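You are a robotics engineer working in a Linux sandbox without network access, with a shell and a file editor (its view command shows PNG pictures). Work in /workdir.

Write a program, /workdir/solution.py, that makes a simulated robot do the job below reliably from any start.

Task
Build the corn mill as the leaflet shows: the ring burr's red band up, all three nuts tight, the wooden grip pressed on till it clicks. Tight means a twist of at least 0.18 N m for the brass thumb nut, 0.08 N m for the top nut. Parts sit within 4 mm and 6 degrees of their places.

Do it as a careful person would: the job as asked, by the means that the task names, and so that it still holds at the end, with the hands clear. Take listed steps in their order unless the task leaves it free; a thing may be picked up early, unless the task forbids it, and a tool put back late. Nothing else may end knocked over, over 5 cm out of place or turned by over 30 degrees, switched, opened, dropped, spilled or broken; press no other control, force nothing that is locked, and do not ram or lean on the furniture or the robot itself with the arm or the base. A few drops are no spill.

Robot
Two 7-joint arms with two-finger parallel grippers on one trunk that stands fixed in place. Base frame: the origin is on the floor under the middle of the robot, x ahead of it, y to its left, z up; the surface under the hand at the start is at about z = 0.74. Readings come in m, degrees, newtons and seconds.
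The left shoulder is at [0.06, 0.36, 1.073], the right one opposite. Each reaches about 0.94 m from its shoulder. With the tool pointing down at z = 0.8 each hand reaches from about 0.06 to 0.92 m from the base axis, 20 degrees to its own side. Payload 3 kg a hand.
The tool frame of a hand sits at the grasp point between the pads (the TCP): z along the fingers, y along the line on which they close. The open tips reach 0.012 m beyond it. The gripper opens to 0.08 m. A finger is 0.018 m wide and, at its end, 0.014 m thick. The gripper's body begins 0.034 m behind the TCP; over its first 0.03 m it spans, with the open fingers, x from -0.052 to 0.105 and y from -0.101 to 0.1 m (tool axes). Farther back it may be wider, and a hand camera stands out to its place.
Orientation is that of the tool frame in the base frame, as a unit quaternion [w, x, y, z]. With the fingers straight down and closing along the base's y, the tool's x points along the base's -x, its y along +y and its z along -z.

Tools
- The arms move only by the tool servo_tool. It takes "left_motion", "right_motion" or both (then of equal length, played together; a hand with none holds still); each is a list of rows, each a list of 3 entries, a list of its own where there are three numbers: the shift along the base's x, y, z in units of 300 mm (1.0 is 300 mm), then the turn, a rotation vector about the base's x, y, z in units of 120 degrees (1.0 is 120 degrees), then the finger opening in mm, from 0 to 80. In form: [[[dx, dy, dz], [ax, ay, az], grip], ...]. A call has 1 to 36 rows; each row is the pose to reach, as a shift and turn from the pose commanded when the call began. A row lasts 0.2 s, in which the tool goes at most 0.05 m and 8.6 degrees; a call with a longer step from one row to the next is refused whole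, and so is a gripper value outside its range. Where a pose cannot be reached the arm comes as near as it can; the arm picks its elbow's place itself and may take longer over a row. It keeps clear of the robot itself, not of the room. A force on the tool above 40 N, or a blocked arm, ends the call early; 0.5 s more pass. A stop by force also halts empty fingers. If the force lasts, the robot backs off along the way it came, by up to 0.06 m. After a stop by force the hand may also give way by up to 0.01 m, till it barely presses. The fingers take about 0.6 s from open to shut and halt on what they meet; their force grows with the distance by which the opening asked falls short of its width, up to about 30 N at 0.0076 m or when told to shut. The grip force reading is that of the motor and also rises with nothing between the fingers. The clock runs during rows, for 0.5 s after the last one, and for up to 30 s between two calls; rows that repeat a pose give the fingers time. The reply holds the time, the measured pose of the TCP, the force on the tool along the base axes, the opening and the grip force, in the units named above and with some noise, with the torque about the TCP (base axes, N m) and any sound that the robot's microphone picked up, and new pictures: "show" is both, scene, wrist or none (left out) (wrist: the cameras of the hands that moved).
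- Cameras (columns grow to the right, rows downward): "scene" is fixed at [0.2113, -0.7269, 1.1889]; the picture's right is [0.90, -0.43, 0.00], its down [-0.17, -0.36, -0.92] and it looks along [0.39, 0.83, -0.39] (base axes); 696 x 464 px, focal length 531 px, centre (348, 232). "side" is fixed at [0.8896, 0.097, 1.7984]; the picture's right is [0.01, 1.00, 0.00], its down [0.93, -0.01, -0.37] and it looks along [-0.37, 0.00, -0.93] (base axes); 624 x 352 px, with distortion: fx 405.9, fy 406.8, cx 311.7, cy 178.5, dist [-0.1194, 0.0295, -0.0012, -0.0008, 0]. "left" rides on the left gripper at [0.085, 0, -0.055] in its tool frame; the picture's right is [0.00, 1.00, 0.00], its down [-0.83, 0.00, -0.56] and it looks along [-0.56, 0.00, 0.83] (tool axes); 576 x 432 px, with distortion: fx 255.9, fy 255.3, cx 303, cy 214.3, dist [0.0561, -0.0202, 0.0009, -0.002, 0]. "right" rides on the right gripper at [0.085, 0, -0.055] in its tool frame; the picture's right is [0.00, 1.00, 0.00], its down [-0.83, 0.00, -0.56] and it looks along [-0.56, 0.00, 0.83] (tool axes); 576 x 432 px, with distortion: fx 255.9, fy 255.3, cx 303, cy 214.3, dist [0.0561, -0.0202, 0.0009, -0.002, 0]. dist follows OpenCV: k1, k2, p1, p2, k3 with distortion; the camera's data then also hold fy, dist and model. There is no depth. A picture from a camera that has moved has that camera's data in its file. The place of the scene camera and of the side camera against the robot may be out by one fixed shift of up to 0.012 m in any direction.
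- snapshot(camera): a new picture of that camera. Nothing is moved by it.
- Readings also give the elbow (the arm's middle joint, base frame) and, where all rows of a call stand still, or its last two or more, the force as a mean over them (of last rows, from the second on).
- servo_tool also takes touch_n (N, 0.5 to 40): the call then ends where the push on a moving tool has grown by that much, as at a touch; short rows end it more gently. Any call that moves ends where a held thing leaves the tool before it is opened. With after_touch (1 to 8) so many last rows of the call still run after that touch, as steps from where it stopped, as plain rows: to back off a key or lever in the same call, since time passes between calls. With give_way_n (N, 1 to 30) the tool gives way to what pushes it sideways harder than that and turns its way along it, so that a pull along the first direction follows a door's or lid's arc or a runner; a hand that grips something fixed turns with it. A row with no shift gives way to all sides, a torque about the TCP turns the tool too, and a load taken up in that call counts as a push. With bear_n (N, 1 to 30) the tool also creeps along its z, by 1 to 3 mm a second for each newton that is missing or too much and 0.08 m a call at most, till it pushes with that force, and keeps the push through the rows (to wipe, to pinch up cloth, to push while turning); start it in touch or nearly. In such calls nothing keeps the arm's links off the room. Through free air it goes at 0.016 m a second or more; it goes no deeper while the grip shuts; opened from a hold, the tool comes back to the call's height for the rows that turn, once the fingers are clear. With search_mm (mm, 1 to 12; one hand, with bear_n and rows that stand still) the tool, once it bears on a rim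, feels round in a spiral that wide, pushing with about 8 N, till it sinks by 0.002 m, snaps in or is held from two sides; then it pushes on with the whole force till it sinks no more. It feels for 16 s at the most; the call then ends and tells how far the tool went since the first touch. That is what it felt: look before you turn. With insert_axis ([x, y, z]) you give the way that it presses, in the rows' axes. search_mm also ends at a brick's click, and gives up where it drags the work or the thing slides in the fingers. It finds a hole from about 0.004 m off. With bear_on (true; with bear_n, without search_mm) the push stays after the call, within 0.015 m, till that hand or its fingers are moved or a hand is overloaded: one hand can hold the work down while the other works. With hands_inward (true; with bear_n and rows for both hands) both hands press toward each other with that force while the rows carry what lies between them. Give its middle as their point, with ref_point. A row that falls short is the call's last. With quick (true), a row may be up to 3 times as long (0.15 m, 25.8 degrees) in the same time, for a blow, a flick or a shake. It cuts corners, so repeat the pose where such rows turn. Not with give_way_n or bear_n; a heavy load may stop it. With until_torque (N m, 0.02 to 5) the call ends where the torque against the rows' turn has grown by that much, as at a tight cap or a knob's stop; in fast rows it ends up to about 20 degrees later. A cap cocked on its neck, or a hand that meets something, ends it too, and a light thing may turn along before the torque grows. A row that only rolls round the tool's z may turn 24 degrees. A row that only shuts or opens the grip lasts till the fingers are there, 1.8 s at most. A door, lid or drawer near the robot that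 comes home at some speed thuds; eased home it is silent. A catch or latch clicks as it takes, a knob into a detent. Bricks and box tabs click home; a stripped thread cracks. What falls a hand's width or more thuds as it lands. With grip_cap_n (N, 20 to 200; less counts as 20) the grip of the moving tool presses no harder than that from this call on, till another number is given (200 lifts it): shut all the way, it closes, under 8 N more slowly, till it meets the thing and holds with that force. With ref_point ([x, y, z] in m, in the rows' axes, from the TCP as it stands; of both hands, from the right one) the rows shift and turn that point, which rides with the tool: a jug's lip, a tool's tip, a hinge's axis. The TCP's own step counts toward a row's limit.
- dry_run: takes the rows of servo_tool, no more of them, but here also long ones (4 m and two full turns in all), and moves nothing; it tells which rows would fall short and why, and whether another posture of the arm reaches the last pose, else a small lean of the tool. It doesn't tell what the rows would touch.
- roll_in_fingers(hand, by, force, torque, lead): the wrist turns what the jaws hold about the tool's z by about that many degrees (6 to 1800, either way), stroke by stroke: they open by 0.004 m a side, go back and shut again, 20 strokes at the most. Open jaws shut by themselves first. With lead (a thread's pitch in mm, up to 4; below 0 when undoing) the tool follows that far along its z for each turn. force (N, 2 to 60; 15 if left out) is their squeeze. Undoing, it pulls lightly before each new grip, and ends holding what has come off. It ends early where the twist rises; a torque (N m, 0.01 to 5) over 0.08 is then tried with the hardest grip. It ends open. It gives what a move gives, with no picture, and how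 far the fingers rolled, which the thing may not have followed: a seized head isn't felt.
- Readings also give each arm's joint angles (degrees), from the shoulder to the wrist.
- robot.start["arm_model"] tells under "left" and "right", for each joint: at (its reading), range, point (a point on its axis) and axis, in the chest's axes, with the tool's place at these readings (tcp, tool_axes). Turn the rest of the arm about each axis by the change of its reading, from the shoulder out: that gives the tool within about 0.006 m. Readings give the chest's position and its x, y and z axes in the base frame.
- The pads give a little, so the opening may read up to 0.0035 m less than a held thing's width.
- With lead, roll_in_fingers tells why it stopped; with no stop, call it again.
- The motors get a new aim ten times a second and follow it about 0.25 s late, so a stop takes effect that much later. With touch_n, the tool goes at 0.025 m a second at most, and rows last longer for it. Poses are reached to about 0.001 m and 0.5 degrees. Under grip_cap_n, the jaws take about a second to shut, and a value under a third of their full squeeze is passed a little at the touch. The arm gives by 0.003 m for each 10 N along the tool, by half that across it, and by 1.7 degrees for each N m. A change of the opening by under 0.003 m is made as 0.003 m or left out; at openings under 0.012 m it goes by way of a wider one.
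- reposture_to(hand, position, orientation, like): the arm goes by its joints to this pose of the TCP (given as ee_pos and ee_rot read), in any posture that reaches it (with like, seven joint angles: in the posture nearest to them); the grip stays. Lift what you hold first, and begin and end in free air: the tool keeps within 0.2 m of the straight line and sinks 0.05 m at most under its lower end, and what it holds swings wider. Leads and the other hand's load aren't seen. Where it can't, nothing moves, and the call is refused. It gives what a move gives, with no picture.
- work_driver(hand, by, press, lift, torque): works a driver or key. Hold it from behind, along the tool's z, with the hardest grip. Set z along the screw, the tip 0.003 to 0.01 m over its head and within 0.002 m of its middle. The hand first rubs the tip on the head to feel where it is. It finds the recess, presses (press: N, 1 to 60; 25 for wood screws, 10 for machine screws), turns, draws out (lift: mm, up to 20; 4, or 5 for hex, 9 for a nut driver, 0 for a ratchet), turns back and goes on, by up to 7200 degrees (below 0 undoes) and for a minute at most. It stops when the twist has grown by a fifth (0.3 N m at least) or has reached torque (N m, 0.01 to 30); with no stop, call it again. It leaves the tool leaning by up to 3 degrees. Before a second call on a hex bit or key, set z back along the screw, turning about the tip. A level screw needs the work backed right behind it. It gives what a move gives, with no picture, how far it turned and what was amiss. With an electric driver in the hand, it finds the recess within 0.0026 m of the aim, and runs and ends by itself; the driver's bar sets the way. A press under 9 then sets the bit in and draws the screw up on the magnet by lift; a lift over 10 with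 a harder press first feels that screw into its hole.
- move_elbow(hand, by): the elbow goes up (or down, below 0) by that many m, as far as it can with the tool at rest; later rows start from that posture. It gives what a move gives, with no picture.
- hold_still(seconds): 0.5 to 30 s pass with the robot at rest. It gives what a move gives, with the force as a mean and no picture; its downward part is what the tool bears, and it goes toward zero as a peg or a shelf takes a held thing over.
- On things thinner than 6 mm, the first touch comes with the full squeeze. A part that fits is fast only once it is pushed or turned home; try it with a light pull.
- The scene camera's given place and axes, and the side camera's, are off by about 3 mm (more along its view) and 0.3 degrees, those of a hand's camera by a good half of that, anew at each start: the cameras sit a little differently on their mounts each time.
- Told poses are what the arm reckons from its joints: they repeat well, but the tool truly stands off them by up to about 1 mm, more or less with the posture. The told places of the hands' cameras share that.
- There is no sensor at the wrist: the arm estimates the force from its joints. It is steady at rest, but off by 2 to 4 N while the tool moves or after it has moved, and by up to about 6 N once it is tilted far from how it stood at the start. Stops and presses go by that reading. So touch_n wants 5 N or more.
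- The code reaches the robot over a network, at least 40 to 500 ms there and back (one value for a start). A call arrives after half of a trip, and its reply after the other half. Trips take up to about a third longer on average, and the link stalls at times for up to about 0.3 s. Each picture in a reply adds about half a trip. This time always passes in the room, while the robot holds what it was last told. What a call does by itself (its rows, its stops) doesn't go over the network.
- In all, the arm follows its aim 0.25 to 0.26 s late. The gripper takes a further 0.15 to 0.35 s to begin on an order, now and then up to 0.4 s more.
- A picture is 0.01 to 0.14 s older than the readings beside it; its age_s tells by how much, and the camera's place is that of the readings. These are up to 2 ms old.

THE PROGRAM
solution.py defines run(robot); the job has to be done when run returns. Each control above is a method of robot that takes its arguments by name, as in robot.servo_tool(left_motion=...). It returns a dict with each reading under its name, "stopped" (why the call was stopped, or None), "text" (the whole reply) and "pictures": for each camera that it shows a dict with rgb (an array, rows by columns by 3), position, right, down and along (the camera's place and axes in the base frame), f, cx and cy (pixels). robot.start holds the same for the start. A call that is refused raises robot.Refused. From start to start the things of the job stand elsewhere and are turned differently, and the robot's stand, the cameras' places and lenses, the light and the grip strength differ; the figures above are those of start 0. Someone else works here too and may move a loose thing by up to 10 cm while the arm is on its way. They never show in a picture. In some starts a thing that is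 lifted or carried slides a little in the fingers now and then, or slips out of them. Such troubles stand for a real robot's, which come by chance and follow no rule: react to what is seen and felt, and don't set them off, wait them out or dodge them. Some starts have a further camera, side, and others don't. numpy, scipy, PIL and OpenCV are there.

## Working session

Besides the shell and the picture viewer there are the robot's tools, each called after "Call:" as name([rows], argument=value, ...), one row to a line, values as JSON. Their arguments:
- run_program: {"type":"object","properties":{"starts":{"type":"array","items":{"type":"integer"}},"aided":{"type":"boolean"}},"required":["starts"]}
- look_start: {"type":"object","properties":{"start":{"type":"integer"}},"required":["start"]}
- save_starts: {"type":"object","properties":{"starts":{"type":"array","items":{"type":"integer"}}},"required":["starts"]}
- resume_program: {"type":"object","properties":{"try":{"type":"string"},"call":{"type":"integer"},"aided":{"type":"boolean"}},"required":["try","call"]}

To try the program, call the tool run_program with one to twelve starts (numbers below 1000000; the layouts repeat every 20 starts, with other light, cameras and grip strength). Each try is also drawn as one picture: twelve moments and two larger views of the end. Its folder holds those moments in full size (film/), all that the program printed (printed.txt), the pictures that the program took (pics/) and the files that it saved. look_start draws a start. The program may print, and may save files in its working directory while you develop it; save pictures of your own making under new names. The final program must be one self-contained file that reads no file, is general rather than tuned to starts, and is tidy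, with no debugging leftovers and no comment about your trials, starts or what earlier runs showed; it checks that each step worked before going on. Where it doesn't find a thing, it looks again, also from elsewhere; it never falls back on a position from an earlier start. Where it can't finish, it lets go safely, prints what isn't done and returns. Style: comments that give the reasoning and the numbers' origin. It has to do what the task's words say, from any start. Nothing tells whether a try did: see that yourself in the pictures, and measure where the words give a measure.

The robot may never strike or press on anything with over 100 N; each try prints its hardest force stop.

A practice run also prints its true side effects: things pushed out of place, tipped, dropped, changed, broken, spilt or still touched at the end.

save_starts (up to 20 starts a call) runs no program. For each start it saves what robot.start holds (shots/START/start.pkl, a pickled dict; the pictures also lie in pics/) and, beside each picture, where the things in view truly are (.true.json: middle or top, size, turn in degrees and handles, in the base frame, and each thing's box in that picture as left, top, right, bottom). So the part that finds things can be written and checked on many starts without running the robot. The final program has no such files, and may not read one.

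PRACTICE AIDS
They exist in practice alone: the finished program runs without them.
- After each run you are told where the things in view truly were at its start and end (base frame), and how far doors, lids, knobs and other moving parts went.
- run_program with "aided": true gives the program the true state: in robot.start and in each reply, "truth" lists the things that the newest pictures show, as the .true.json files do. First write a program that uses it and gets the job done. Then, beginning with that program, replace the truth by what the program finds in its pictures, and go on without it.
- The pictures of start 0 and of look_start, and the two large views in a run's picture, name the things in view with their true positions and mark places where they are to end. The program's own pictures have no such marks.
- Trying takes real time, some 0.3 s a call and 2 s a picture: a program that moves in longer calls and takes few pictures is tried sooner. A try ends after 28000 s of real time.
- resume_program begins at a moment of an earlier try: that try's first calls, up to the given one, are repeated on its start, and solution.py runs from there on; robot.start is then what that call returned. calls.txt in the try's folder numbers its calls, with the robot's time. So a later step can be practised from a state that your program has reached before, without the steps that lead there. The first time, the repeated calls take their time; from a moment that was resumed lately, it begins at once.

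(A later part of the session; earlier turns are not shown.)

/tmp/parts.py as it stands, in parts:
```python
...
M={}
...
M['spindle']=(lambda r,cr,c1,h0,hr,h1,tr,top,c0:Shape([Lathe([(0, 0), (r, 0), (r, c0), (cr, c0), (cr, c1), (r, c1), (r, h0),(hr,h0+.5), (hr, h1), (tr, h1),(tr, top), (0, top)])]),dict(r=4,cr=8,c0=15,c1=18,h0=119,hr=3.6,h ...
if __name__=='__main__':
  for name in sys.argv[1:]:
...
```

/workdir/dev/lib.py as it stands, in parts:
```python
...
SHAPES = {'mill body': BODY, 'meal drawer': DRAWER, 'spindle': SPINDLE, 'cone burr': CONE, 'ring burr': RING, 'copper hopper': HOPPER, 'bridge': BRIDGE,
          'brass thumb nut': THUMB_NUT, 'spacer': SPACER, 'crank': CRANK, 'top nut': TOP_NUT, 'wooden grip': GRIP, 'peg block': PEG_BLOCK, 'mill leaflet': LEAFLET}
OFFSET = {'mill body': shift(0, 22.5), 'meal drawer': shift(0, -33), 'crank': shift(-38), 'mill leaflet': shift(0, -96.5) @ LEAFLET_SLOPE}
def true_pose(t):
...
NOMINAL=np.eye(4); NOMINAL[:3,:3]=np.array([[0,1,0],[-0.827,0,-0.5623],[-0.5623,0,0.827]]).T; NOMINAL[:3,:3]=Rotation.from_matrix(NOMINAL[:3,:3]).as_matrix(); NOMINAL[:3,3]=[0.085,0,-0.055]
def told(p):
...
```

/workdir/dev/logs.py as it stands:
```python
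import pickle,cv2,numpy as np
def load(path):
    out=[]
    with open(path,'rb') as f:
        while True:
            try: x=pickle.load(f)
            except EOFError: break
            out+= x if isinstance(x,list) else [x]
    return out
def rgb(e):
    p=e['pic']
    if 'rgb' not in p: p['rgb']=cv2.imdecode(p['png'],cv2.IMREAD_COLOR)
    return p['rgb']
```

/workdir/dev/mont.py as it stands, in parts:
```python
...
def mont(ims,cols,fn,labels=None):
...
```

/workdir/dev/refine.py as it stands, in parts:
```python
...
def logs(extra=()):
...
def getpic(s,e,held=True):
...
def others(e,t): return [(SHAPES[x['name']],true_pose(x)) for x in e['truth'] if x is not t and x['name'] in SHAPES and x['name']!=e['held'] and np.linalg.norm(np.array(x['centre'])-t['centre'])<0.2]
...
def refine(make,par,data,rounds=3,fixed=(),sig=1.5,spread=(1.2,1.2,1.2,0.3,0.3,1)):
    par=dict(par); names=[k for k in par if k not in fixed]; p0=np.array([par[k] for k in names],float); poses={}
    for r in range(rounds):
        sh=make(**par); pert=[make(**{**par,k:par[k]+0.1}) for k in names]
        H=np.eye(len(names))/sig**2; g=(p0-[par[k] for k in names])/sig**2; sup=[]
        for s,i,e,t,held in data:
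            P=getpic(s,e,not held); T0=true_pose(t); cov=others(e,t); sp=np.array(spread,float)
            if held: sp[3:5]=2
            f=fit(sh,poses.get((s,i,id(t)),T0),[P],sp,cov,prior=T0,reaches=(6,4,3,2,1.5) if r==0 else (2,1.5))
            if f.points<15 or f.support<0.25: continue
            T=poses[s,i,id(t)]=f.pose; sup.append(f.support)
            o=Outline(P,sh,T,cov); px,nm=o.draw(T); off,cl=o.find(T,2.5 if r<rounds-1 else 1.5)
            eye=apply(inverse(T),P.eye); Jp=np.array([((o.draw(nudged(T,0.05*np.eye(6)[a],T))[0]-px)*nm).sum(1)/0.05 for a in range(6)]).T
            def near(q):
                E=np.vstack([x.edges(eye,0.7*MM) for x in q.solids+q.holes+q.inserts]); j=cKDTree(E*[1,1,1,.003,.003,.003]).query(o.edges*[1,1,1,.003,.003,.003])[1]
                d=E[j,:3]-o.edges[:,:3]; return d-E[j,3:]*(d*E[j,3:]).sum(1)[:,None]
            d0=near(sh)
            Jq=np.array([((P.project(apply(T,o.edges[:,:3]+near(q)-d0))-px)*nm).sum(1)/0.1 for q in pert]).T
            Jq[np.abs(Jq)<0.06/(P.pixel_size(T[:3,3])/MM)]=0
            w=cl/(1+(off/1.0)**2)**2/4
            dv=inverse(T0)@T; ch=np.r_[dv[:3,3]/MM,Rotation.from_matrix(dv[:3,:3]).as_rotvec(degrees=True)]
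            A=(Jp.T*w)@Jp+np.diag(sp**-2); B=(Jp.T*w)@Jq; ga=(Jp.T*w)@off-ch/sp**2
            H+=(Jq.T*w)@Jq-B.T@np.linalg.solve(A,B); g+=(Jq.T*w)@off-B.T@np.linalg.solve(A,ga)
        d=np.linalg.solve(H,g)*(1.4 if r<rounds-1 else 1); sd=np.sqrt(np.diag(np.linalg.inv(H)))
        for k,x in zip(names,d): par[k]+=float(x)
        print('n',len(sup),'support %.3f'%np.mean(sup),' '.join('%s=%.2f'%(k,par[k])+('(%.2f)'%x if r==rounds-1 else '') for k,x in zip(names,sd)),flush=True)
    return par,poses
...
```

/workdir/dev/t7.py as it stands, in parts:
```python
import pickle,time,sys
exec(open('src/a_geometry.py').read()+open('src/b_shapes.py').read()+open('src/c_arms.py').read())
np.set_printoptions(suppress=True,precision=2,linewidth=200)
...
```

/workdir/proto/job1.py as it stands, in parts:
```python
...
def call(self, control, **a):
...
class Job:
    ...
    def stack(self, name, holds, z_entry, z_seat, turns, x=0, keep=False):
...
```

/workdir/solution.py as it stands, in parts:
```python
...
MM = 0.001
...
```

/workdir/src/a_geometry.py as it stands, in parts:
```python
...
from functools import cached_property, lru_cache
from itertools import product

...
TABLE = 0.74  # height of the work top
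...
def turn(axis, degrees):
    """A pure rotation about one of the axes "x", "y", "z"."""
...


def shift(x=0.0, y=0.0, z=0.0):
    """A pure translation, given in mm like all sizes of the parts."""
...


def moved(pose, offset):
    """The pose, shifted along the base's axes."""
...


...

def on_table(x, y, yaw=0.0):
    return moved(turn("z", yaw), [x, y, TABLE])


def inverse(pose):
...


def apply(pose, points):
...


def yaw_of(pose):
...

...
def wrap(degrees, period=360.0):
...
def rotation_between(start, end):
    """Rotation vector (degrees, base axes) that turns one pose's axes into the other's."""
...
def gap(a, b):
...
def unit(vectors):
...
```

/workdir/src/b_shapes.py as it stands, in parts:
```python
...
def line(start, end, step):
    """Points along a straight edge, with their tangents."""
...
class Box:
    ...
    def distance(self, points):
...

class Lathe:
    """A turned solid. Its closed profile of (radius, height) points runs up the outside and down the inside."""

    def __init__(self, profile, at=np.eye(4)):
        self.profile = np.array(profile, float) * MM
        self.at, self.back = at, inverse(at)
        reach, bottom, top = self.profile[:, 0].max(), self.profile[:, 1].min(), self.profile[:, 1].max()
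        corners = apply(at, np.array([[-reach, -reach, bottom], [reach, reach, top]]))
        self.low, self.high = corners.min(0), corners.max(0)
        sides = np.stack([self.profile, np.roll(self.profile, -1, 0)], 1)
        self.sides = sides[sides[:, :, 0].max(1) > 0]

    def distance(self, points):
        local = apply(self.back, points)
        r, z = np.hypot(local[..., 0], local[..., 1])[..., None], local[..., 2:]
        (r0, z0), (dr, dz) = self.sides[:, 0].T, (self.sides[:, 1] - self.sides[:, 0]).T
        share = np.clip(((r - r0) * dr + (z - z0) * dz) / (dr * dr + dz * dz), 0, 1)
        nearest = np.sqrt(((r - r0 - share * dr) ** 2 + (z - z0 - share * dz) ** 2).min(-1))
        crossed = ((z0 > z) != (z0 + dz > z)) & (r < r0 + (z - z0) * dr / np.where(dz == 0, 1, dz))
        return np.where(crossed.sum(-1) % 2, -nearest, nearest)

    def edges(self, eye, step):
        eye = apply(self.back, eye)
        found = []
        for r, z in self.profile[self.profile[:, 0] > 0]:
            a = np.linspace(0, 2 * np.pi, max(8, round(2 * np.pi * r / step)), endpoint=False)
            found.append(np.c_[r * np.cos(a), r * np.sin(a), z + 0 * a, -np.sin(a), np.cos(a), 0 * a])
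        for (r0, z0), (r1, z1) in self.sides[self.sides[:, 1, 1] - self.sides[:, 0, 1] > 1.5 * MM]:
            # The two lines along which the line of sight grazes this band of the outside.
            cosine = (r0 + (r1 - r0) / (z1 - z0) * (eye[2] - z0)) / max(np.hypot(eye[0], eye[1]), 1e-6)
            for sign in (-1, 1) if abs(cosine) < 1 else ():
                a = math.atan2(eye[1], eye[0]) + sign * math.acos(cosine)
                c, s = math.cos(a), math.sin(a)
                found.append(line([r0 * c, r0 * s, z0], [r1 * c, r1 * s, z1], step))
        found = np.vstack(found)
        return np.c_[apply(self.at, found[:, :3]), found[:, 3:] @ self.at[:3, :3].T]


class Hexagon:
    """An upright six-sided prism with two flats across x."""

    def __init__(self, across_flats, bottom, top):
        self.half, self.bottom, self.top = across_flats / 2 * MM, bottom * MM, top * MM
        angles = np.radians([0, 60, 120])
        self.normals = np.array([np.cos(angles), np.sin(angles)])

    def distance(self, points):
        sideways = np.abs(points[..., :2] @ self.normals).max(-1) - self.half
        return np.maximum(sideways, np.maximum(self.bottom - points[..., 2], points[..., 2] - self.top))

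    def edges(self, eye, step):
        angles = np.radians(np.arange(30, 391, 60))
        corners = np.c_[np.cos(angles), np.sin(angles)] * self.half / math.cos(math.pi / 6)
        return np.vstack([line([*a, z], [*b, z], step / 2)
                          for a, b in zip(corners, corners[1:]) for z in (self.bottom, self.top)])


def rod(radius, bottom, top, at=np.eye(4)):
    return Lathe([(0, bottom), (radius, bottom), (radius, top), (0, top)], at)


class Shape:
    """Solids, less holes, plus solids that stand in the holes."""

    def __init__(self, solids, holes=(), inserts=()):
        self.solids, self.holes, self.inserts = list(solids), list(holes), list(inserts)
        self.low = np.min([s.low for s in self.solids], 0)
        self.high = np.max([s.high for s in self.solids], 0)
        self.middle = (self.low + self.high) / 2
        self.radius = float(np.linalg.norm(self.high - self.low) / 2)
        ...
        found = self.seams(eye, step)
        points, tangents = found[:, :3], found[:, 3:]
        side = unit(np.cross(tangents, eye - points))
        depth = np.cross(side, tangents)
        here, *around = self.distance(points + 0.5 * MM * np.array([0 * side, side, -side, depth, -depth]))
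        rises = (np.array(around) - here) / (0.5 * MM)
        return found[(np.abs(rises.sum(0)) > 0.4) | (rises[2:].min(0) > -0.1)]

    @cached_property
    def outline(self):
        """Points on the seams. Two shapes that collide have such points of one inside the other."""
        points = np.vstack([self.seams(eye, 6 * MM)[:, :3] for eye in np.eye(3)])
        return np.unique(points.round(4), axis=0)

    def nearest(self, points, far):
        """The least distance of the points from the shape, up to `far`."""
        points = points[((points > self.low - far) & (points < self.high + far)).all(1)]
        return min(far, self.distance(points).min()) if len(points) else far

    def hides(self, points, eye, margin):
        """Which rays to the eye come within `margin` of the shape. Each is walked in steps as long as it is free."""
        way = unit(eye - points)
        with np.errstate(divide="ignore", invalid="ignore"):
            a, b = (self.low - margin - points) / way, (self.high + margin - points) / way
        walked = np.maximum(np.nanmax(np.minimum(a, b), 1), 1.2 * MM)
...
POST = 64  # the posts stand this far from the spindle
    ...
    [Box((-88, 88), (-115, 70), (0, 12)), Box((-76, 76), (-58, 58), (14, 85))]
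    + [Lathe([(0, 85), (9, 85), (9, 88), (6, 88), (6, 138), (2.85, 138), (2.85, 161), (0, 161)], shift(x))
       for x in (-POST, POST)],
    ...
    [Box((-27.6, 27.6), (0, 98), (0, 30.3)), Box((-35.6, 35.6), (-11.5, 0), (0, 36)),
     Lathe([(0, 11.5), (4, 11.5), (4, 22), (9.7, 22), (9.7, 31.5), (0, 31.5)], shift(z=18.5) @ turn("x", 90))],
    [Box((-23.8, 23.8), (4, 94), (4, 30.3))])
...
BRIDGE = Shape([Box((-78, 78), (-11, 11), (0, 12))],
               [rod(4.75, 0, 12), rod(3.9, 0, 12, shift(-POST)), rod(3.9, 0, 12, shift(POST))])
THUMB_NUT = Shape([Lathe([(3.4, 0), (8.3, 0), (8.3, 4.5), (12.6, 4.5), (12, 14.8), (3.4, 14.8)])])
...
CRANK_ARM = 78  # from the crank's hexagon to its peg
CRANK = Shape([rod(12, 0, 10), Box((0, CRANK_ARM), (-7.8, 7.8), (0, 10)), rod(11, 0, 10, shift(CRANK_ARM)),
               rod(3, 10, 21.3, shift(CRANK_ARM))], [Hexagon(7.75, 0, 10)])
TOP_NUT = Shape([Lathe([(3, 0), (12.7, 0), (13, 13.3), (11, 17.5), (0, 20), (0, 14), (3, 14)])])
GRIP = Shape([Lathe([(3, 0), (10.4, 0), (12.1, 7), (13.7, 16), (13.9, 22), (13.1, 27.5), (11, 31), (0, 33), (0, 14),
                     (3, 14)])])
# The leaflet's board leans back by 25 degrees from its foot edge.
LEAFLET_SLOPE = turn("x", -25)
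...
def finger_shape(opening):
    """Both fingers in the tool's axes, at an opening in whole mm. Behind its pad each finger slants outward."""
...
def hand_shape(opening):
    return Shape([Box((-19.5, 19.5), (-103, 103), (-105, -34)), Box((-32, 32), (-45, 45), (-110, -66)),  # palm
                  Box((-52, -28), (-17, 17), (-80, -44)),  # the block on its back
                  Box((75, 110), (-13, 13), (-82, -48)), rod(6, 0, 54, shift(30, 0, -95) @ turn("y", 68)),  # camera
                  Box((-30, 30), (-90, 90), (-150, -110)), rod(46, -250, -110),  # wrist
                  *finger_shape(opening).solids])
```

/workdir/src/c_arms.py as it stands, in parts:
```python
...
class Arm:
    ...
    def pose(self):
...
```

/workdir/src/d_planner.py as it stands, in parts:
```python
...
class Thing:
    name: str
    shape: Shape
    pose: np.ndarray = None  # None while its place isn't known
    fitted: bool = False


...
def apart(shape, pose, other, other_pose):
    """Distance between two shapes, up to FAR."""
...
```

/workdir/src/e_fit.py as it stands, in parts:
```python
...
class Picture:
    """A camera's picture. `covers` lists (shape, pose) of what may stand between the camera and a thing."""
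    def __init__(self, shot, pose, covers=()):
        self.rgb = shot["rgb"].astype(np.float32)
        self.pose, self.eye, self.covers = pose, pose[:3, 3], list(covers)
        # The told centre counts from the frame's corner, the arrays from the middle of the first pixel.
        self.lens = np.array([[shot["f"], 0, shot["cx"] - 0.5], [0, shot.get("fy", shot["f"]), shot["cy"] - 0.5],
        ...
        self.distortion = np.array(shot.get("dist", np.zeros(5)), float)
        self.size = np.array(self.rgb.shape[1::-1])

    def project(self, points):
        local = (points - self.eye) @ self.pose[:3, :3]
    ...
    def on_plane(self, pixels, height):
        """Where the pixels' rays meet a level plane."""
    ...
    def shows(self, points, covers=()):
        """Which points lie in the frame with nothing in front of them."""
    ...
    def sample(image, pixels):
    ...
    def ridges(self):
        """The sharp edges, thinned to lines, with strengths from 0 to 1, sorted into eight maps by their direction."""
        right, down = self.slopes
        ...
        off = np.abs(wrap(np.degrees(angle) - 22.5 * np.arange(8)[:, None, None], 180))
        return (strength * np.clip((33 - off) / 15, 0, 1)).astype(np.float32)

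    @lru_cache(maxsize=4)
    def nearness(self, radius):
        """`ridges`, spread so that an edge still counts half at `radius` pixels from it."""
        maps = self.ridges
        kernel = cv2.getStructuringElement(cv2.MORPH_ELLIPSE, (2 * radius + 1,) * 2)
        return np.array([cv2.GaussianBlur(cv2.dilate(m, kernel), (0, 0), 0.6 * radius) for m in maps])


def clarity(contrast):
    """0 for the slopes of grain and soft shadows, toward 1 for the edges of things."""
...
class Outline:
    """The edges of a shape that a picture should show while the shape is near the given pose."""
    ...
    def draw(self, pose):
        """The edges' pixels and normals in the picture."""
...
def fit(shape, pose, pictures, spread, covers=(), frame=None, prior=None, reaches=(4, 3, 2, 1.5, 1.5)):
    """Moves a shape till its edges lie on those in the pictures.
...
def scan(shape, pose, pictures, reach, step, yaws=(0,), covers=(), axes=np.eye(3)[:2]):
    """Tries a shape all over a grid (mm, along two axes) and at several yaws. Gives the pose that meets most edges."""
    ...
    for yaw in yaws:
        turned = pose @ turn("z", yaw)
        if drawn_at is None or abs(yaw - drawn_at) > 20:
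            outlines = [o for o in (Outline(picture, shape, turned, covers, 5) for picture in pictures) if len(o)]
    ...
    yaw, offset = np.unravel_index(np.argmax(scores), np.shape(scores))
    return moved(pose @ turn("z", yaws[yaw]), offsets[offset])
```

```bash
cd /workdir && python3 - <<'E'
s=open('dev/refine.py').read()
s=s.replace("""            f=fit(sh,poses.get((s,i,id(t)),T0),[P],sp,cov,prior=T0,reaches=(6,4,3,2,1.5) if r==0 else (2,1.5))
""","""            if (s,i,id(t)) not in poses:
                view=unit(apply(T0,sh.middle)-P.eye); ax=np.array([P.pose[:3,0],np.cross(view,P.pose[:3,0])])
                poses[s,i,id(t)]=scan(sh,T0,[P],4,0.6,covers=cov,axes=ax)
            f=fit(sh,poses[s,i,id(t)],[P],sp,cov,prior=T0,reaches=(4,3,2,1.5) if r==0 else (2,1.5))
""")
open('dev/refine.py','w').write(s)
s=open('/tmp/parts.py').read()
s=s.replace("if __name__","""M['top nut']=(lambda R,z1,r,top,R1,z0:Shape([Lathe([(3, z0), (R, z0), (R1, z1), (r, top), (0, 20), (0, 14), (3, 14)])]),dict(z0=0,R=12.7,R1=13,z1=13.3,r=11,top=17.5),())
M['wooden grip']=(lambda a,b,c,d,r,top,e:Shape([Lathe([(3, 0), (a, 0), (b, 7),(c,16),(e,22), (d, 27.5), (r, top), (0, 33), (0, 14), (3, 14)])]),dict(a=10.4,b=12.1,c=13.7,e=13.9,d=13.1,r=11,top=31),())
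if __name__""")
open('/tmp/parts.py','w').write(s)
E
cat > /tmp/a.py <<'E'
import sys; sys.path.insert(0,'dev')
from refine import *
def inner(sh):
    st=max(2.5*MM,sh.radius/14); g=np.stack(np.meshgrid(*[np.arange(a+st/2,b,st) for a,b in zip(sh.low,sh.high)]),-1).reshape(-1,3)
    return g[sh.distance(g)<-1.2*MM]
IN={n:inner(s) for n,s in SHAPES.items()}; out={}
for s,i,e in logs():
    if e['tag'] not in('survey','hover') or (e['tag']=='hover' and i%2): continue
    P=getpic(s,e); ref=np.median(P.rgb[60:280].reshape(-1,3),0)
    g=np.stack(np.meshgrid(np.arange(.4,.7,.01),np.arange(-.5,.5,.01),[.74]),-1).reshape(-1,3); g=g[P.shows(g,[(SHAPES[t['name']],true_pose(t)) for t in e['truth'] if t['name'] in SHAPES])]
    if len(g)<100: continue
    c=P.sample(P.rgb,P.project(g)); ref=np.median(c,0)
    lc=lambda c:np.log(c+8)
    def feat(c,ref): d=lc(c)-lc(ref); return np.stack([d[...,0]-d[...,1],d[...,2]-d[...,1],d.mean(-1)],-1)
    out.setdefault('table raw',[]).append(feat(ref,np.full(3,160)))
    out.setdefault('table px',[]).extend(feat(c[::10],ref))
    for t in e['truth']:
        if t['name'] not in SHAPES or t['tilt']>3 or t['foot_top_z'][0]>.75: continue
        p=apply(true_pose(t),IN[t['name']]); v=P.shows(p,others(e,t) if t['name']!='mill leaflet' else [])
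        if v.mean()<0.7: continue
        out.setdefault(t['name'],[]).append(np.median(feat(P.sample(P.rgb,P.project(p[v])),ref),0))
for k,v in out.items():
    v=np.array(v); q=np.percentile(v,[1,50,99],0); print('%-16s %4d'%(k,len(v)),'r-g',q[:,0],'b-g',q[:,1],'l',q[:,2])
E
export OMP_NUM_THREADS=1 OPENBLAS_NUM_THREADS=1; (python3 /tmp/parts.py top grip crank > /tmp/p1.txt 2>&1 &  python3 /tmp/a.py > /tmp/p2.txt 2>&1; wait); cat /tmp/p1.txt /tmp/p2.txt
```

```text
top nut 39
n 37 support 0.602 z0=0.89 R=12.66 R1=12.98 z1=13.59 r=10.98 top=17.76
n 37 support 0.640 z0=0.85 R=12.67 R1=13.00 z1=13.48 r=10.98 top=17.66
n 37 support 0.643 z0=0.88(0.21) R=12.68(0.08) R1=13.00(0.05) z1=13.48(0.18) r=10.98(0.04) top=17.65(0.16)
wooden grip 40
n 40 support 0.583 a=10.49 b=12.17 c=13.75 e=13.93 d=13.09 r=10.96 top=30.88
n 40 support 0.586 a=10.50 b=12.19 c=13.75 e=13.94 d=13.08 r=10.96 top=30.84
n 40 support 0.582 a=10.51(0.09) b=12.19(0.07) c=13.75(0.10) e=13.95(0.11) d=13.08(0.09) r=10.97(0.05) top=30.83(0.10)
crank 42
n 41 support 0.677 R=12.01 w=7.82 r=10.92 L=77.89 pr=2.92 pt=21.61 af=7.74 t=9.91 z0=-0.04
n 41 support 0.708 R=11.99 w=7.82 r=10.91 L=77.82 pr=2.95 pt=21.34 af=7.75 t=9.95 z0=0.04
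n 41 support 0.721 R=11.99(0.03) w=7.82(0.02) r=10.91(0.03) L=77.82(0.13) pr=2.96(0.03) pt=21.32(0.17) af=7.74(0.08) t=9.96(0.08) z0=0.04(0.16)
table raw          98 r-g [-0.11 -0.05 -0.  ] b-g [-0.03  0.02  0.1 ] l [-0.33 -0.03  0.21]
table px         9685 r-g [-0.03 -0.    0.12] b-g [-0.11  0.    0.02] l [-0.66 -0.    0.19]
mill body          34 r-g [0.31 0.39 0.45] b-g [-0.4  -0.3  -0.23] l [-0.63 -0.47 -0.34]
meal drawer        21 r-g [0.29 0.32 0.38] b-g [-0.49 -0.44 -0.38] l [-0.86 -0.5  -0.07]
spindle            23 r-g [0.09 0.2  0.27] b-g [-0.31 -0.18 -0.07] l [-0.56 -0.43 -0.11]
cone burr          35 r-g [-0.    0.05  0.1 ] b-g [-0.09 -0.04  0.01] l [-1.   -0.75  0.1 ]
ring burr          37 r-g [0.06 0.08 0.1 ] b-g [-0.08 -0.06 -0.02] l [-1.01 -0.81 -0.03]
copper hopper      24 r-g [0.42 0.57 0.79] b-g [-0.6  -0.47 -0.37] l [-1.47 -1.09 -0.5 ]
spacer             45 r-g [0.03 0.09 0.16] b-g [-0.17 -0.11 -0.07] l [-0.55 -0.16  0.25]
crank              37 r-g [0.53 0.91 1.1 ] b-g [-0.23 -0.15 -0.09] l [-1.18 -0.57 -0.13]
brass thumb nut    75 r-g [0.04 0.33 0.4 ] b-g [-1.18 -0.99 -0.11] l [-1.2  -0.65  0.35]
top nut            42 r-g [0.02 0.09 0.13] b-g [-0.11 -0.07 -0.  ] l [-1.58 -0.97 -0.73]
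peg block          28 r-g [0.26 0.29 0.33] b-g [-0.45 -0.37 -0.33] l [-0.38 -0.12  0.03]
bridge             39 r-g [-0.29 -0.17 -0.04] b-g [-0.32 -0.23 -0.16] l [-1.11 -0.71 -0.25]
wooden grip        31 r-g [0.28 0.31 0.36] b-g [-0.45 -0.41 -0.38] l [-0.55 -0.28 -0.08]
mill leaflet       18 r-g [0.11 0.12 0.14] b-g [-0.17 -0.12 -0.11] l [-0.22 -0.    0.11]
```

```bash
cd /workdir && cat > /tmp/a.py <<'E'
import sys; sys.path.insert(0,'dev')
from refine import *
D={}
for s,i,e in logs():
    m=inverse(e['pose'])@told(e['pic']); D.setdefault((s,e['hand']),[]).append(np.r_[(m[:3,3]-NOMINAL[:3,3])/MM,rotation_between(NOMINAL,m)])
for k,v in list(D.items())[:8]: v=np.array(v); print(k,len(v),v.mean(0),v.std(0))
for s in range(0,20,3):
    S=pickle.load(open('shots/%d/start.pkl'%s,'rb'))
    for h in('left','right'):
        T=moved(np.eye(4),S[h+'_ee_pos']); T[:3,:3]=Rotation.from_quat(np.roll(S[h+'_ee_rot'],-1)).as_matrix(); m=inverse(T)@told(S['pictures'][h]); print(s,h,np.r_[(m[:3,3]-NOMINAL[:3,3])/MM,rotation_between(NOMINAL,m)],T[:3,3],S['pictures'][h]['f'],end=' | ')
    print()
E
python3 /tmp/a.py; ls runs/007_start0; python3 -c "
import sys; sys.path.insert(0,'dev')
from logs import *
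L=load('runs/007_start0/log.pkl'); print(len(L),L[0].keys(),[ (e.get('tag'),e.get('hand')) for e in L][:8])"
```

```text
(101, 'left') 81 [-0.2  -0.48  1.01  0.02 -0.01 -0.06] [0.91 0.96 0.43 0.08 0.06 0.06]
(101, 'right') 30 [ 0.06  0.04 -0.07  0.01  0.02 -0.06] [0.18 0.17 0.19 0.04 0.05 0.06]
(103, 'left') 17 [-0.48  0.3   0.95  0.04 -0.02 -0.08] [0.98 0.44 0.68 0.05 0.05 0.07]
(103, 'right') 31 [ 0.06 -0.05 -0.07  0.04  0.01 -0.06] [0.24 0.22 0.29 0.07 0.05 0.05]
(111, 'left') 2 [-0.97 -0.86  0.4  -0.01 -0.02 -0.04] [0.07 0.02 0.37 0.04 0.02 0.  ]
(111, 'right') 49 [ 0.12 -0.09  0.02  0.01 -0.03 -0.03] [0.26 0.28 0.26 0.1  0.06 0.07]
(124, 'left') 56 [-0.54 -0.16  0.68 -0.    0.01  0.03] [0.66 1.35 0.36 0.05 0.06 0.04]
(124, 'right') 55 [ 0.09  0.04 -0.05 -0.03 -0.01  0.04] [0.2  0.21 0.24 0.05 0.07 0.05]
0 left [ 1.1  -1.2   0.7   0.05  0.04 -0.11] [0.58 0.29 1.04] 255.9 | 0 right [ 0.2   0.    0.1   0.03  0.02 -0.1 ] [ 0.52 -0.19  1.12] 255.9 | 
3 left [-1.2  -0.8   0.9   0.06 -0.02  0.02] [0.41 0.03 1.11] 255.9 | 3 right [-0.11 -0.13  0.03  0.09  0.05  0.07] [ 0.52 -0.37  1.02] 255.9 | 
6 left [ 0.9   0.9   0.4  -0.02 -0.01  0.04] [0.53 0.01 1.1 ] 255.9 | 6 right [-0.11  0.1   0.03  0.01  0.04 -0.01] [ 0.46 -0.44  1.07] 255.9 | 
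9 left [-1.1  -0.56  0.7  -0.08 -0.03  0.07] [0.55 0.17 1.04] 255.9 | 9 right [-0.1  -0.03  0.   -0.12  0.   -0.02] [ 0.46 -0.26  1.04] 255.9 | 
12 left [-1.   -0.6   0.6  -0.04  0.04 -0.03] [0.6  0.11 1.11] 255.9 | 12 right [ 0.2  -0.1   0.1  -0.06  0.03 -0.  ] [ 0.53 -0.36  1.02] 255.9 | 
15 left [ 1.3  -0.8   0.9   0.12 -0.05  0.08] [0.54 0.15 1.1 ] 255.9 | 15 right [ 0.   -0.07  0.2   0.09 -0.09  0.02] [ 0.48 -0.21  1.07] 255.9 | 
18 left [-0.7  -1.1   0.8   0.03  0.   -0.04] [0.5  0.15 1.1 ] 255.9 | 18 right [ 0.19 -0.07 -0.07  0.06  0.07 -0.02] [ 0.57 -0.36  1.01] 255.9 | 
calls.txt
film
film.png
log.pkl
notes.txt
pics
printed.txt
solution.py
4 dict_keys(['tag', 'pic', 'p', 'q', 'w', 'hand']) [('survey', 'left'), ('survey', 'right'), ('survey', 'left'), ('survey', 'right')]
```

```bash
cd /workdir && python3 - <<'E'
s=open('src/b_shapes.py').read()
# generic placing of solids
a=s.index('class Lathe:'); b=s.index('class Hexagon:')
s=s[:a]+'''class Lathe:
    """A turned solid. Its closed profile of (radius, height) points runs up the outside and down the inside."""

    def __init__(self, profile):
        self.profile = np.array(profile, float) * MM
        reach, heights = self.profile[:, 0].max(), self.profile[:, 1]
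        self.low, self.high = np.array([[-reach, -reach, heights.min()], [reach, reach, heights.max()]])
        sides = np.stack([self.profile, np.roll(self.profile, -1, 0)], 1)
        self.sides = sides[sides[:, :, 0].max(1) > 0]

    def distance(self, points):
        r, z = np.hypot(points[..., 0], points[..., 1])[..., None], points[..., 2:]
        (r0, z0), (dr, dz) = self.sides[:, 0].T, (self.sides[:, 1] - self.sides[:, 0]).T
        share = np.clip(((r - r0) * dr + (z - z0) * dz) / (dr * dr + dz * dz), 0, 1)
        nearest = np.sqrt(((r - r0 - share * dr) ** 2 + (z - z0 - share * dz) ** 2).min(-1))
        crossed = ((z0 > z) != (z0 + dz > z)) & (r < r0 + (z - z0) * dr / np.where(dz == 0, 1, dz))
        return np.where(crossed.sum(-1) % 2, -nearest, nearest)

    def edges(self, eye, step):
        found = []
        for r, z in self.profile[self.profile[:, 0] > 0]:
            a = np.linspace(0, 2 * np.pi, max(8, round(2 * np.pi * r / step)), endpoint=False)
            found.append(np.c_[r * np.cos(a), r * np.sin(a), z + 0 * a, -np.sin(a), np.cos(a), 0 * a])
        for (r0, z0), (r1, z1) in self.sides[self.sides[:, 1, 1] - self.sides[:, 0, 1] > 1.5 * MM]:
            # The two lines along which the line of sight grazes this band of the outside.
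            cosine = (r0 + (r1 - r0) / (z1 - z0) * (eye[2] - z0)) / max(np.hypot(eye[0], eye[1]), 1e-6)
            for sign in (-1, 1) if abs(cosine) < 1 else ():
                a = math.atan2(eye[1], eye[0]) + sign * math.acos(cosine)
                c, s = math.cos(a), math.sin(a)
                found.append(line([r0 * c, r0 * s, z0], [r1 * c, r1 * s, z1], step))
        return np.vstack(found)


'''+s[b:]
a=s.index('def rod('); b=s.index('class Shape:')
s=s[:a]+'''class Placed:
    """A solid, put at a pose."""

    def __init__(self, solid, pose):
        self.solid, self.pose, self.back = solid, pose, inverse(pose)
        corners = apply(pose, corners_of(solid))
        self.low, self.high = corners.min(0), corners.max(0)

    def distance(self, points):
        return self.solid.distance(apply(self.back, points))

    def edges(self, eye, step):
        found = self.solid.edges(apply(self.back, eye), step)
        return np.c_[apply(self.pose, found[:, :3]), found[:, 3:] @ self.pose[:3, :3].T]


def corners_of(solid):
    return np.array(list(product(*zip(solid.low, solid.high))))


def rod(radius, bottom, top, x=0):
    solid = Lathe([(0, bottom), (radius, bottom), (radius, top), (0, top)])
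    return Placed(solid, shift(x)) if x else solid


'''+s[b:]
s=s.replace("+ [Lathe([(0, 85), (9, 85), (9, 88), (6, 88), (6, 138), (2.85, 138), (2.85, 161), (0, 161)], shift(x))","+ [Placed(Lathe([(0, 85), (9, 85), (9, 88), (6, 88), (6, 138), (2.85, 138), (2.85, 161), (0, 161)]), shift(x))")
s=s.replace("""     Lathe([(0, 11.5), (4, 11.5), (4, 22), (9.7, 22), (9.7, 31.5), (0, 31.5)], shift(z=18.5) @ turn("x", 90))],""","""     Placed(Lathe([(0, 11.5), (4, 11.5), (4, 22), (9.7, 22), (9.7, 31.5), (0, 31.5)]), shift(z=18.5) @ turn("x", 90))],""")
s=s.replace("shift(-POST))","-POST)").replace("shift(POST))","POST)").replace("shift(CRANK_ARM))","CRANK_ARM)")
s=s.replace("""rod(6, 0, 54, shift(30, 0, -95) @ turn("y", 68)),  # camera""","""Placed(rod(6, 0, 54), shift(30, 0, -95) @ turn("y", 68)),""").replace("Box((75, 110), (-13, 13), (-82, -48)), Placed(","Box((75, 110), (-13, 13), (-82, -48)),  # the camera and its stalk\n                  Placed(")
a=s.index("# The leaflet's board"); b=s.index("WALL =")
s=s[:a]+'''# The leaflet's board leans back by 25 degrees from its foot edge, on a stand.
LEAFLET = Shape([Placed(Box((-210, 210), (0, 3), (0, 293)), turn("x", -25)), Box((-195, 195), (100, 193), (0, 180))])
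'''+s[b:]
s=s.replace("TOP_NUT = Shape([Lathe([(3, 0), (12.7, 0), (13, 13.3), (11, 17.5), (0, 20), (0, 14), (3, 14)])])","TOP_NUT = Shape([Lathe([(3, 0.8), (12.7, 0.8), (13, 13.5), (11, 17.7), (0, 20), (0, 14), (3, 14)])])")
s=s.replace("(10.4, 0), (12.1, 7), (13.7, 16), (13.9, 22), (13.1, 27.5), (11, 31)","(10.5, 0), (12.2, 7), (13.7, 16), (14, 22), (13.1, 27.5), (11, 31)")
s=s.replace('''    def nearest(self, points, far):''','''    @cached_property
    def inside(self):
        """Points within the shape: wherever they show in a picture, it has the shape's colour."""
        step = max(2.5 * MM, self.radius / 16)
        points = np.vstack([list(product(*map(np.arange, solid.low + 1.5 * MM, solid.high, [step] * 3)))
                            for solid in self.solids])
        return points[self.distance(points) < -1.2 * MM]

    def nearest(self, points, far):''')
open('src/b_shapes.py','w').write(s)

s=open('dev/lib.py').read().replace("shift(0, -96.5) @ LEAFLET_SLOPE","shift(0, -96.5)")
open('dev/lib.py','w').write(s)

s=open('src/d_planner.py').read()
s=s.replace('''    shape: Shape
    pose: np.ndarray = None''','''    shape: Shape
    tint: tuple = None  # see Picture.tints
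    symmetry: float = 0  # after how many degrees about its axis it looks the same again; 0 if it is round
    pose: np.ndarray = None''')
open('src/d_planner.py','w').write(s)

s=open('src/e_fit.py').read()
s=s.replace('''        turned = pose @ turn("z", yaw)
        if drawn_at''','''        turned = spun(pose, yaw, apply(pose, shape.middle))
        if drawn_at''').replace('''    return moved(pose @ turn("z", yaws[yaw]), offsets[offset])''','''    return moved(spun(pose, yaws[yaw], apply(pose, shape.middle)), offsets[offset])''')
open('src/e_fit.py','w').write(s)
s=open('src/a_geometry.py').read()
s=s.replace('''def on_table(''','''def spun(pose, degrees, centre):
    """The pose, turned about the vertical through a point."""
    return moved(turn("z", degrees) @ moved(pose, -centre), centre)


def on_table(''')
open('src/a_geometry.py','w').write(s)
E
cat > src/f_eyes.py <<'E'


# ---------------------------------------------------------------- finding things

def tints(picture):
    """Per pixel log(red / green) and log(blue / green), less those of the table top.

    That takes out brightness and colour cast. The top is the commonest colour where the work top always is.
    """
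    logs = np.log(cv2.GaussianBlur(picture.rgb, (0, 0), 1) + 8)
    ratios = logs[..., [0, 2]] - logs[..., [1, 1]]
    return ratios - picture.table_tint(ratios)
E
echo
```

```text
(no output)
```

```bash
cd /workdir && python3 - <<'E'
s=open('src/e_fit.py').read()
s=s.replace('''    @cached_property
    def slopes(self):''','''    def painted(self, placed):
        """The pixels that some (shape, pose) cover, each of their solids taken as convex."""
        mask = np.zeros(self.rgb.shape[:2], np.uint8)
        for shape, pose in placed:
            for points in shape.hulls:
                points = apply(pose, points)
                points = points[(points - self.eye) @ self.pose[:3, 2] > 0.01]
                if len(points):
                    cv2.fillConvexPoly(mask, cv2.convexHull(np.rint(self.project(points)).astype(np.int32)), 1)
        return cv2.dilate(mask, np.ones((5, 5), np.uint8)) > 0

    @cached_property
    def ground(self):
        """For each pixel the point of the table's plane behind it."""
        pixels = np.indices(self.size).T
        return self.on_plane(pixels, TABLE).reshape(self.rgb.shape)

    @cached_property
    def tints(self):
        """log(red / green) and log(blue / green) of each pixel: its colour without its brightness."""
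        logs = np.log(cv2.GaussianBlur(self.rgb, (0, 0), 1) + 8)
        return logs[..., ::2] - logs[..., 1:2]

    @cached_property
    def slopes(self):''')
s=s.replace('''    @lru_cache(maxsize=4)
    def nearness(self, radius):
        """`ridges`, spread so that an edge still counts half at `radius` pixels from it."""
        maps = self.ridges
        kernel = cv2.getStructuringElement(cv2.MORPH_ELLIPSE, (2 * radius + 1,) * 2)
        return np.array([cv2.GaussianBlur(cv2.dilate(m, kernel), (0, 0), 0.6 * radius) for m in maps])
''','''    def nearness(self, radius):
        """`ridges`, spread so that an edge still counts half at `radius` pixels from it."""
        if radius not in self.spread:
            kernel = cv2.getStructuringElement(cv2.MORPH_ELLIPSE, (2 * radius + 1,) * 2)
            maps = [cv2.GaussianBlur(cv2.dilate(ridge, kernel), (0, 0), 0.6 * radius) for ridge in self.ridges]
            self.spread[radius] = np.array(maps)
        return self.spread[radius]
''')
s=s.replace("        self.size = np.array(self.rgb.shape[1::-1])\n","        self.size = np.array(self.rgb.shape[1::-1])\n        self.spread = {}\n")
s=s.replace("return (strength * np.clip((33 - off) / 15, 0, 1)).astype(np.float32)","return (255 * strength * np.clip((33 - off) / 15, 0, 1)).astype(np.uint8)").replace("with strengths from 0 to 1,","with strengths up to 255,")
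open('src/e_fit.py','w').write(s)
s=open('src/b_shapes.py').read()
s=s.replace('''    @cached_property
    def inside(self):''','''    @cached_property
    def hulls(self):
        return [solid.edges(np.ones(3), 8 * MM)[:, :3] for solid in self.solids]

    @cached_property
    def inside(self):''')
s=s.replace('''        return np.vstack([line([*a, z], [*b, z], step / 2)
                          for a, b in zip(corners, corners[1:]) for z in (self.bottom, self.top)])''','''        return np.vstack([line([*a, z], [*b, z], step) for a, b in pairwise(corners) for z in (self.bottom, self.top)]
                         + [line([*a, self.bottom], [*a, self.top], step) for a in corners[1:]])''')
s=s.replace('''        self.normals = np.array([np.cos(angles), np.sin(angles)])
''','''        self.normals = np.array([np.cos(angles), np.sin(angles)])
        reach = self.half / math.cos(math.pi / 6)
        self.low, self.high = np.array([[-self.half, -reach, self.bottom], [self.half, reach, self.top]])
''').replace("* self.half / math.cos(math.pi / 6)\n        return np.vstack","* self.high[1]\n        return np.vstack")
open('src/b_shapes.py','w').write(s)
s=open('src/a_geometry.py').read().replace("import product","import pairwise, product"); open('src/a_geometry.py','w').write(s)
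E
cat > src/f_eyes.py <<'E'


# ---------------------------------------------------------------- finding things

def likeness(tints, tint):
    """How like a tint others are, from 0 to 1. Glare and shade change a colour's depth far more than its hue."""
    depth = math.hypot(*tint)
    along, across = np.moveaxis((tints - tint) @ np.array([[tint[0], -tint[1]], [tint[1], tint[0]]]) / depth, -1, 0)
    return np.exp(-0.5 * ((along / (0.1 + 0.3 * depth)) ** 2 + (across / (0.09 + 0.08 * depth)) ** 2))


def find_table(pictures):
    """The low and high corner of the work top, which stands square to the robot.

    Each pixel votes for or against its place, by whether it has the commonest colour before the robot.
    """
    places, votes = [], []
    for picture in pictures:
        free = ~picture.painted(picture.covers)[::3, ::3]
        ground, tints = picture.ground[::3, ::3][free], picture.tints[::3, ::3][free]
        middle = (np.abs(ground[:, :2] - [0.55, 0]) < [0.2, 0.5]).all(1)
        if middle.sum() > 500:
            places.append(ground[:, :2])
            votes.append(np.linalg.norm(tints - np.median(tints[middle], 0), axis=1) < 0.11)
    places, votes = np.vstack(places), np.concatenate(votes)
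    bounds = np.arange(-1.2, 1.4, 0.005)
    corners = np.array([[0.4, -0.45], [0.7, 0.45]])
    for axis in (1, 0):
        band = (places[:, 1 - axis] > corners[0, 1 - axis]) & (places[:, 1 - axis] < corners[1, 1 - axis])
        ayes, count = (np.histogram(places[chosen, axis], bounds)[0] for chosen in (band & votes, band))
        balance = np.r_[0, np.cumsum(ayes / np.maximum(count, 1) - 0.3)]
        end = np.argmax(balance - np.minimum.accumulate(balance))
        corners[:, axis] = bounds[np.argmin(balance[:end])], bounds[end]
    return corners


class Eyes:
    """The hands' cameras, and the places of the things as they show them."""

    def __init__(self, robot, arms, things):
        self.robot, self.things = robot, things
        self.table = None
        self.mounts = {}
        for arm in arms:
            shot = robot.start["pictures"][arm.side]
            told = moved(np.eye(4), shot["position"])
            told[:3, :3] = Rotation.from_matrix(np.array([shot["right"], shot["down"], shot["along"]]).T).as_matrix()
            self.mounts[arm] = inverse(arm.pose) @ told

    def look(self, arm):
        shot = arm.call("snapshot", camera=arm.side)["pictures"][arm.side]
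        return Picture(shot, arm.pose @ self.mounts[arm], [(finger_shape(round(arm.opening)), arm.pose)])

    def covers(self, thing, pose):
        """The other things that are near enough to hide a part of this one."""
        return [(t.shape, t.pose) for t in self.things if t is not thing and t.pose is not None and t.tint
                and gap(t.pose, pose) < t.shape.radius + thing.shape.radius + 0.15]

    def measure(self, thing, pose, pictures, reach, yaws=(0,)):
        """Fits a thing that stands on the table within `reach` mm of a pose."""
        covers = self.covers(thing, pose)
        while True:
            pose = scan(thing.shape, pose, pictures, reach, reach / 6, yaws, covers)
            if reach < 12:
                break
            reach, yaws = reach / 3, np.linspace(-1, 1, 5) * np.ptp(yaws) / len(yaws) if len(yaws) > 1 else (0,)
        found = fit(thing.shape, pose, pictures, (5, 5, 0, 0, 0, 5 if thing.symmetry else 0), covers,
                    frame=moved(np.eye(4), apply(pose, thing.shape.middle)))
        inside, tints = apply(found.pose, thing.shape.inside), []
        for picture in pictures:
            seen = inside[picture.shows(inside, covers)]
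            if len(seen):
                tints.append(picture.sample(picture.tints, picture.project(seen)))
        found.support *= likeness(np.median(np.vstack(tints), 0), thing.tint) ** 0.5 if tints else 0
        return found

    def spots(self, thing, pictures, masks):
        """Where the pictures show the thing's colour together with sharp edges, the likeliest places first."""
        found = []
        for picture, mask in zip(pictures, masks):
            size = thing.shape.radius / (picture.eye[2] - TABLE) * picture.lens[0, 0]
            colour, edges = (cv2.GaussianBlur(cv2.resize(image * mask, None, fx=0.25, fy=0.25,
                                                         interpolation=cv2.INTER_AREA), (0, 0), 0.4 * size / 4)
                             for image in (likeness(picture.tints, thing.tint), picture.ridges.max(0) / 255))
            weight = colour * np.sqrt(edges * size)
            peaks = np.argwhere((weight == ndimage.maximum_filter(weight, size / 4 + 2)) & (weight > 0.15))
            if len(peaks):
                places = picture.on_plane(peaks[:, ::-1] * 4 + 1.5, TABLE + thing.shape.middle[2])
                found += zip(weight[tuple(peaks.T)], places)
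        kept = []
        for _, place in sorted(found, key=lambda spot: -spot[0]):
            if all(np.linalg.norm(place - other) > 0.4 * thing.shape.radius + 5 * MM for other in kept):
                kept.append(place)
        return kept

    def search(self, wanted, pictures, tries):
        """Gives things a place on the table: the best match of all first, and no two in one place."""
        masks = []
        for picture in pictures:
            known = [(t.shape, t.pose) for t in self.things if t.pose is not None and t.tint]
            on_top = ((picture.ground[..., :2] > self.table[0] + 0.005)
                      & (picture.ground[..., :2] < self.table[1] + [0.3, 0] * np.array(wanted[0].shape is LEAFLET) - 0.005)).all(2)
            masks.append(on_top & ~picture.painted(known + picture.covers))
        matches = []
        for thing in wanted:
            shape = thing.shape
            reach = 0.4 * shape.radius / MM + 6
            yaws = np.arange(0, thing.symmetry, 7.5) if thing.symmetry else (0,)
            for place in self.spots(thing, pictures, masks)[:tries]:
                pose = moved(np.eye(4), place - shape.middle)
                matches.append((self.measure(thing, pose, pictures, reach, yaws), thing))
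        self.matches = matches
        for found, thing in sorted(matches, key=lambda match: -match[0].support):
            if thing.pose is None and found.support > 0.3 and found.points > 12 and all(
                    apart(thing.shape, found.pose, t.shape, t.pose) > -1 * MM and gap(found.pose, t.pose) > 12 * MM
                    for t in self.things if t.pose is not None):
                thing.pose = found.pose
E
cat > dev/surveys.py <<'E'
from refine import *
import time
KIT=[('mill leaflet',(0.07,-0.10),360),('mill body',(0.34,-0.28),360),('meal drawer',(0.27,-0.42),360),('peg block',(0.24,-0.35),90),('copper hopper',(0.52,-0.45),0),('bridge',(-0.22,-0.21),180),('crank',(0.86,-0.13),360),
 ('ring burr',(0.03,-0.04),0),('cone burr',(0.01,-0.02),0),('brass thumb nut',(0.28,-0.97),0),('brass thumb nut',(0.28,-0.97),0),('spacer',(0.04,-0.09),0),('top nut',(0.04,-0.05),0),('wooden grip',(0.26,-0.39),0)]
LAY=pickle.load(open('/workdir/dev/layouts.pkl','rb'))
def survey(s):
    if s>100:
        L=load('/workdir/runs/009_start%d/log.pkl'%s)[:5]; P=[getpic(s,e) for e in L]
    else:
        P=[]
        for e in load('/workdir/runs/007_start%d/log.pkl'%s):
            if 'rgb' not in e['pic']: rgb(e)
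            T=told(e['pic']); P.append(Picture(e['pic'],T,[(finger_shape(80),T@inverse(NOMINAL))]))
    truth=[(n,true_pose(dict(name=n,centre=c,yaw=y,foot_top_z=[.74]))) for n,c,z,y in LAY[s%20]]
    return P,truth
if __name__=='__main__':
  for s in map(int,sys.argv[1:]):
    P,truth=survey(s); t0=time.time()
    things=[Thing(n,SHAPES[n],t,y) for n,t,y in KIT]; E=Eyes.__new__(Eyes); E.things=things; E.table=find_table(P); out=[]; tt=[time.time()-t0]
    for grp,tries in ((things[:1],2),(things[1:2],2),(things[2:7],3),(things[7:],6)):
        E.search(grp,P,tries); tt.append(time.time()-t0)
        for t in grp:
            def err(T): return min([(gap(T,x)/MM,wrap(yaw_of(T)-yaw_of(x),t.symmetry) if t.symmetry else 0) for n,x in truth if n==t.name] or [(0,0)])
            m=[f for f,x in E.matches if x is t]; good=[f.support for f in m if err(f.pose)[0]<8 and abs(err(f.pose)[1])<5]; bad=[f.support for f in m if not(err(f.pose)[0]<8 and abs(err(f.pose)[1])<5)]
            ok=t.pose is not None and err(t.pose)[0]<8 and abs(err(t.pose)[1])<5
            out.append('%s%s %.0f/%.0f(%s)'%('' if ok else '**',t.name.split()[-1][:4] if 'burr' not in t.name and 'nut' not in t.name else t.name[:4],100*max(good or [0]),100*max(bad or [0]),'-' if t.pose is None else '%.1f'%err(t.pose)[0]))
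    print(s,E.table.T.ravel(),np.diff([0]+tt).round(1),' '.join(out),flush=True)
E
export OMP_NUM_THREADS=1 OPENBLAS_NUM_THREADS=1; cd dev; (python3 surveys.py 101 103 111 > /tmp/p1.txt 2>&1 &  python3 surveys.py 0 1 2 > /tmp/p2.txt 2>&1; wait); cat /tmp/p1.txt /tmp/p2.txt
```

```text
101 [ 0.19  0.89 -0.55  0.69] [ 0.7  6.8 12.2 14.1 11.2] **leaf 0/16(-) body 67/14(0.6) draw 59/15(0.7) bloc 67/36(1.3) **hopp 0/14(-) brid 67/14(0.8) cran 61/8(2.1) ring 66/16(1.2) **cone 0/26(-) bras 64/18(1.4) bras 64/18(0.8) **spac 0/21(-) **top  0/34(314.0) grip 68/20(0.6)
103 [ 0.29  0.99 -0.71  0.54] [ 0.4  6.1 12.8 14.8 11.1] leaf 38/0(0.0) body 63/0(0.8) draw 61/46(1.7) bloc 73/38(1.0) hopp 72/14(1.1) brid 65/7(1.4) cran 76/2(1.8) ring 69/12(1.1) cone 60/29(1.0) bras 70/17(1.1) bras 70/17(0.4) spac 68/43(0.4) top  59/37(0.7) grip 76/17(1.2)
111 [ 0.2   0.89 -0.7   0.54] [ 0.4  4.5 10.3  9.4  5.5] **leaf 0/34(25.8) body 48/3(1.2) draw 51/5(1.9) bloc 50/41(2.4) hopp 50/12(4.3) brid 63/9(1.8) cran 48/10(1.3) **ring 0/18(-) cone 38/29(5.4) bras 86/23(1.1) bras 86/23(0.5) spac 48/18(0.9) **top  0/29(-) grip 77/22(1.6)
0 [ 0.34  0.91 -0.5   0.74] [0.7 5.4 8.4 7.8 5.8] leaf 55/9(1.2) body 54/0(2.3) draw 60/9(3.3) bloc 77/45(3.0) hopp 61/15(3.8) brid 46/10(2.4) cran 61/8(1.8) ring 69/13(2.5) cone 57/25(2.9) bras 61/18(2.9) bras 61/18(0.9) **spac 0/36(-) top  72/26(0.3) grip 60/26(0.8)
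1 [ 0.19  0.91 -0.56  0.69] [ 0.2  4.2  9.7 11.9  9.1] leaf 45/32(3.2) body 44/0(4.5) draw 53/44(2.5) **bloc 0/34(-) **hopp 0/19(-) brid 49/32(2.8) cran 45/7(3.0) ring 68/20(3.1) **cone 0/29(-) bras 58/15(3.2) bras 58/15(4.1) spac 55/28(4.0) top  44/42(5.9) grip 50/22(1.9)
2 [ 0.2   0.89 -0.66  0.59] [ 0.4  3.9 10.4 16.8  7.9] leaf 46/13(1.7) body 47/0(2.5) draw 56/17(1.2) bloc 61/37(2.0) hopp 60/16(0.7) brid 56/7(1.8) cran 59/5(2.2) ring 66/13(1.3) cone 63/30(1.0) bras 59/17(2.4) bras 59/17(2.0) spac 65/37(4.3) top  58/35(4.1) grip 53/30(3.5)
```

```bash
cd /workdir && cat > /tmp/a.py <<'E'
import sys; sys.path.insert(0,'dev')
from surveys import *
ims=[]
for s in (111,1,0):
    P,truth=survey(s)
    for p in P[:3]:
        im=p.rgb.astype(np.uint8).copy()
        for n,T in truth:
            o=Outline(p,SHAPES[n],T,[(SHAPES[m],X) for m,X in truth if X is not T],5)
            if len(o):
                for q in o.draw(T)[0]: im[int(q[1]+.5),int(q[0]+.5)]=(0,255,0)
        ims.append(im)
mont(ims,3,'v/o.png')
E
python3 /tmp/a.py
```

```text
(no output)
```

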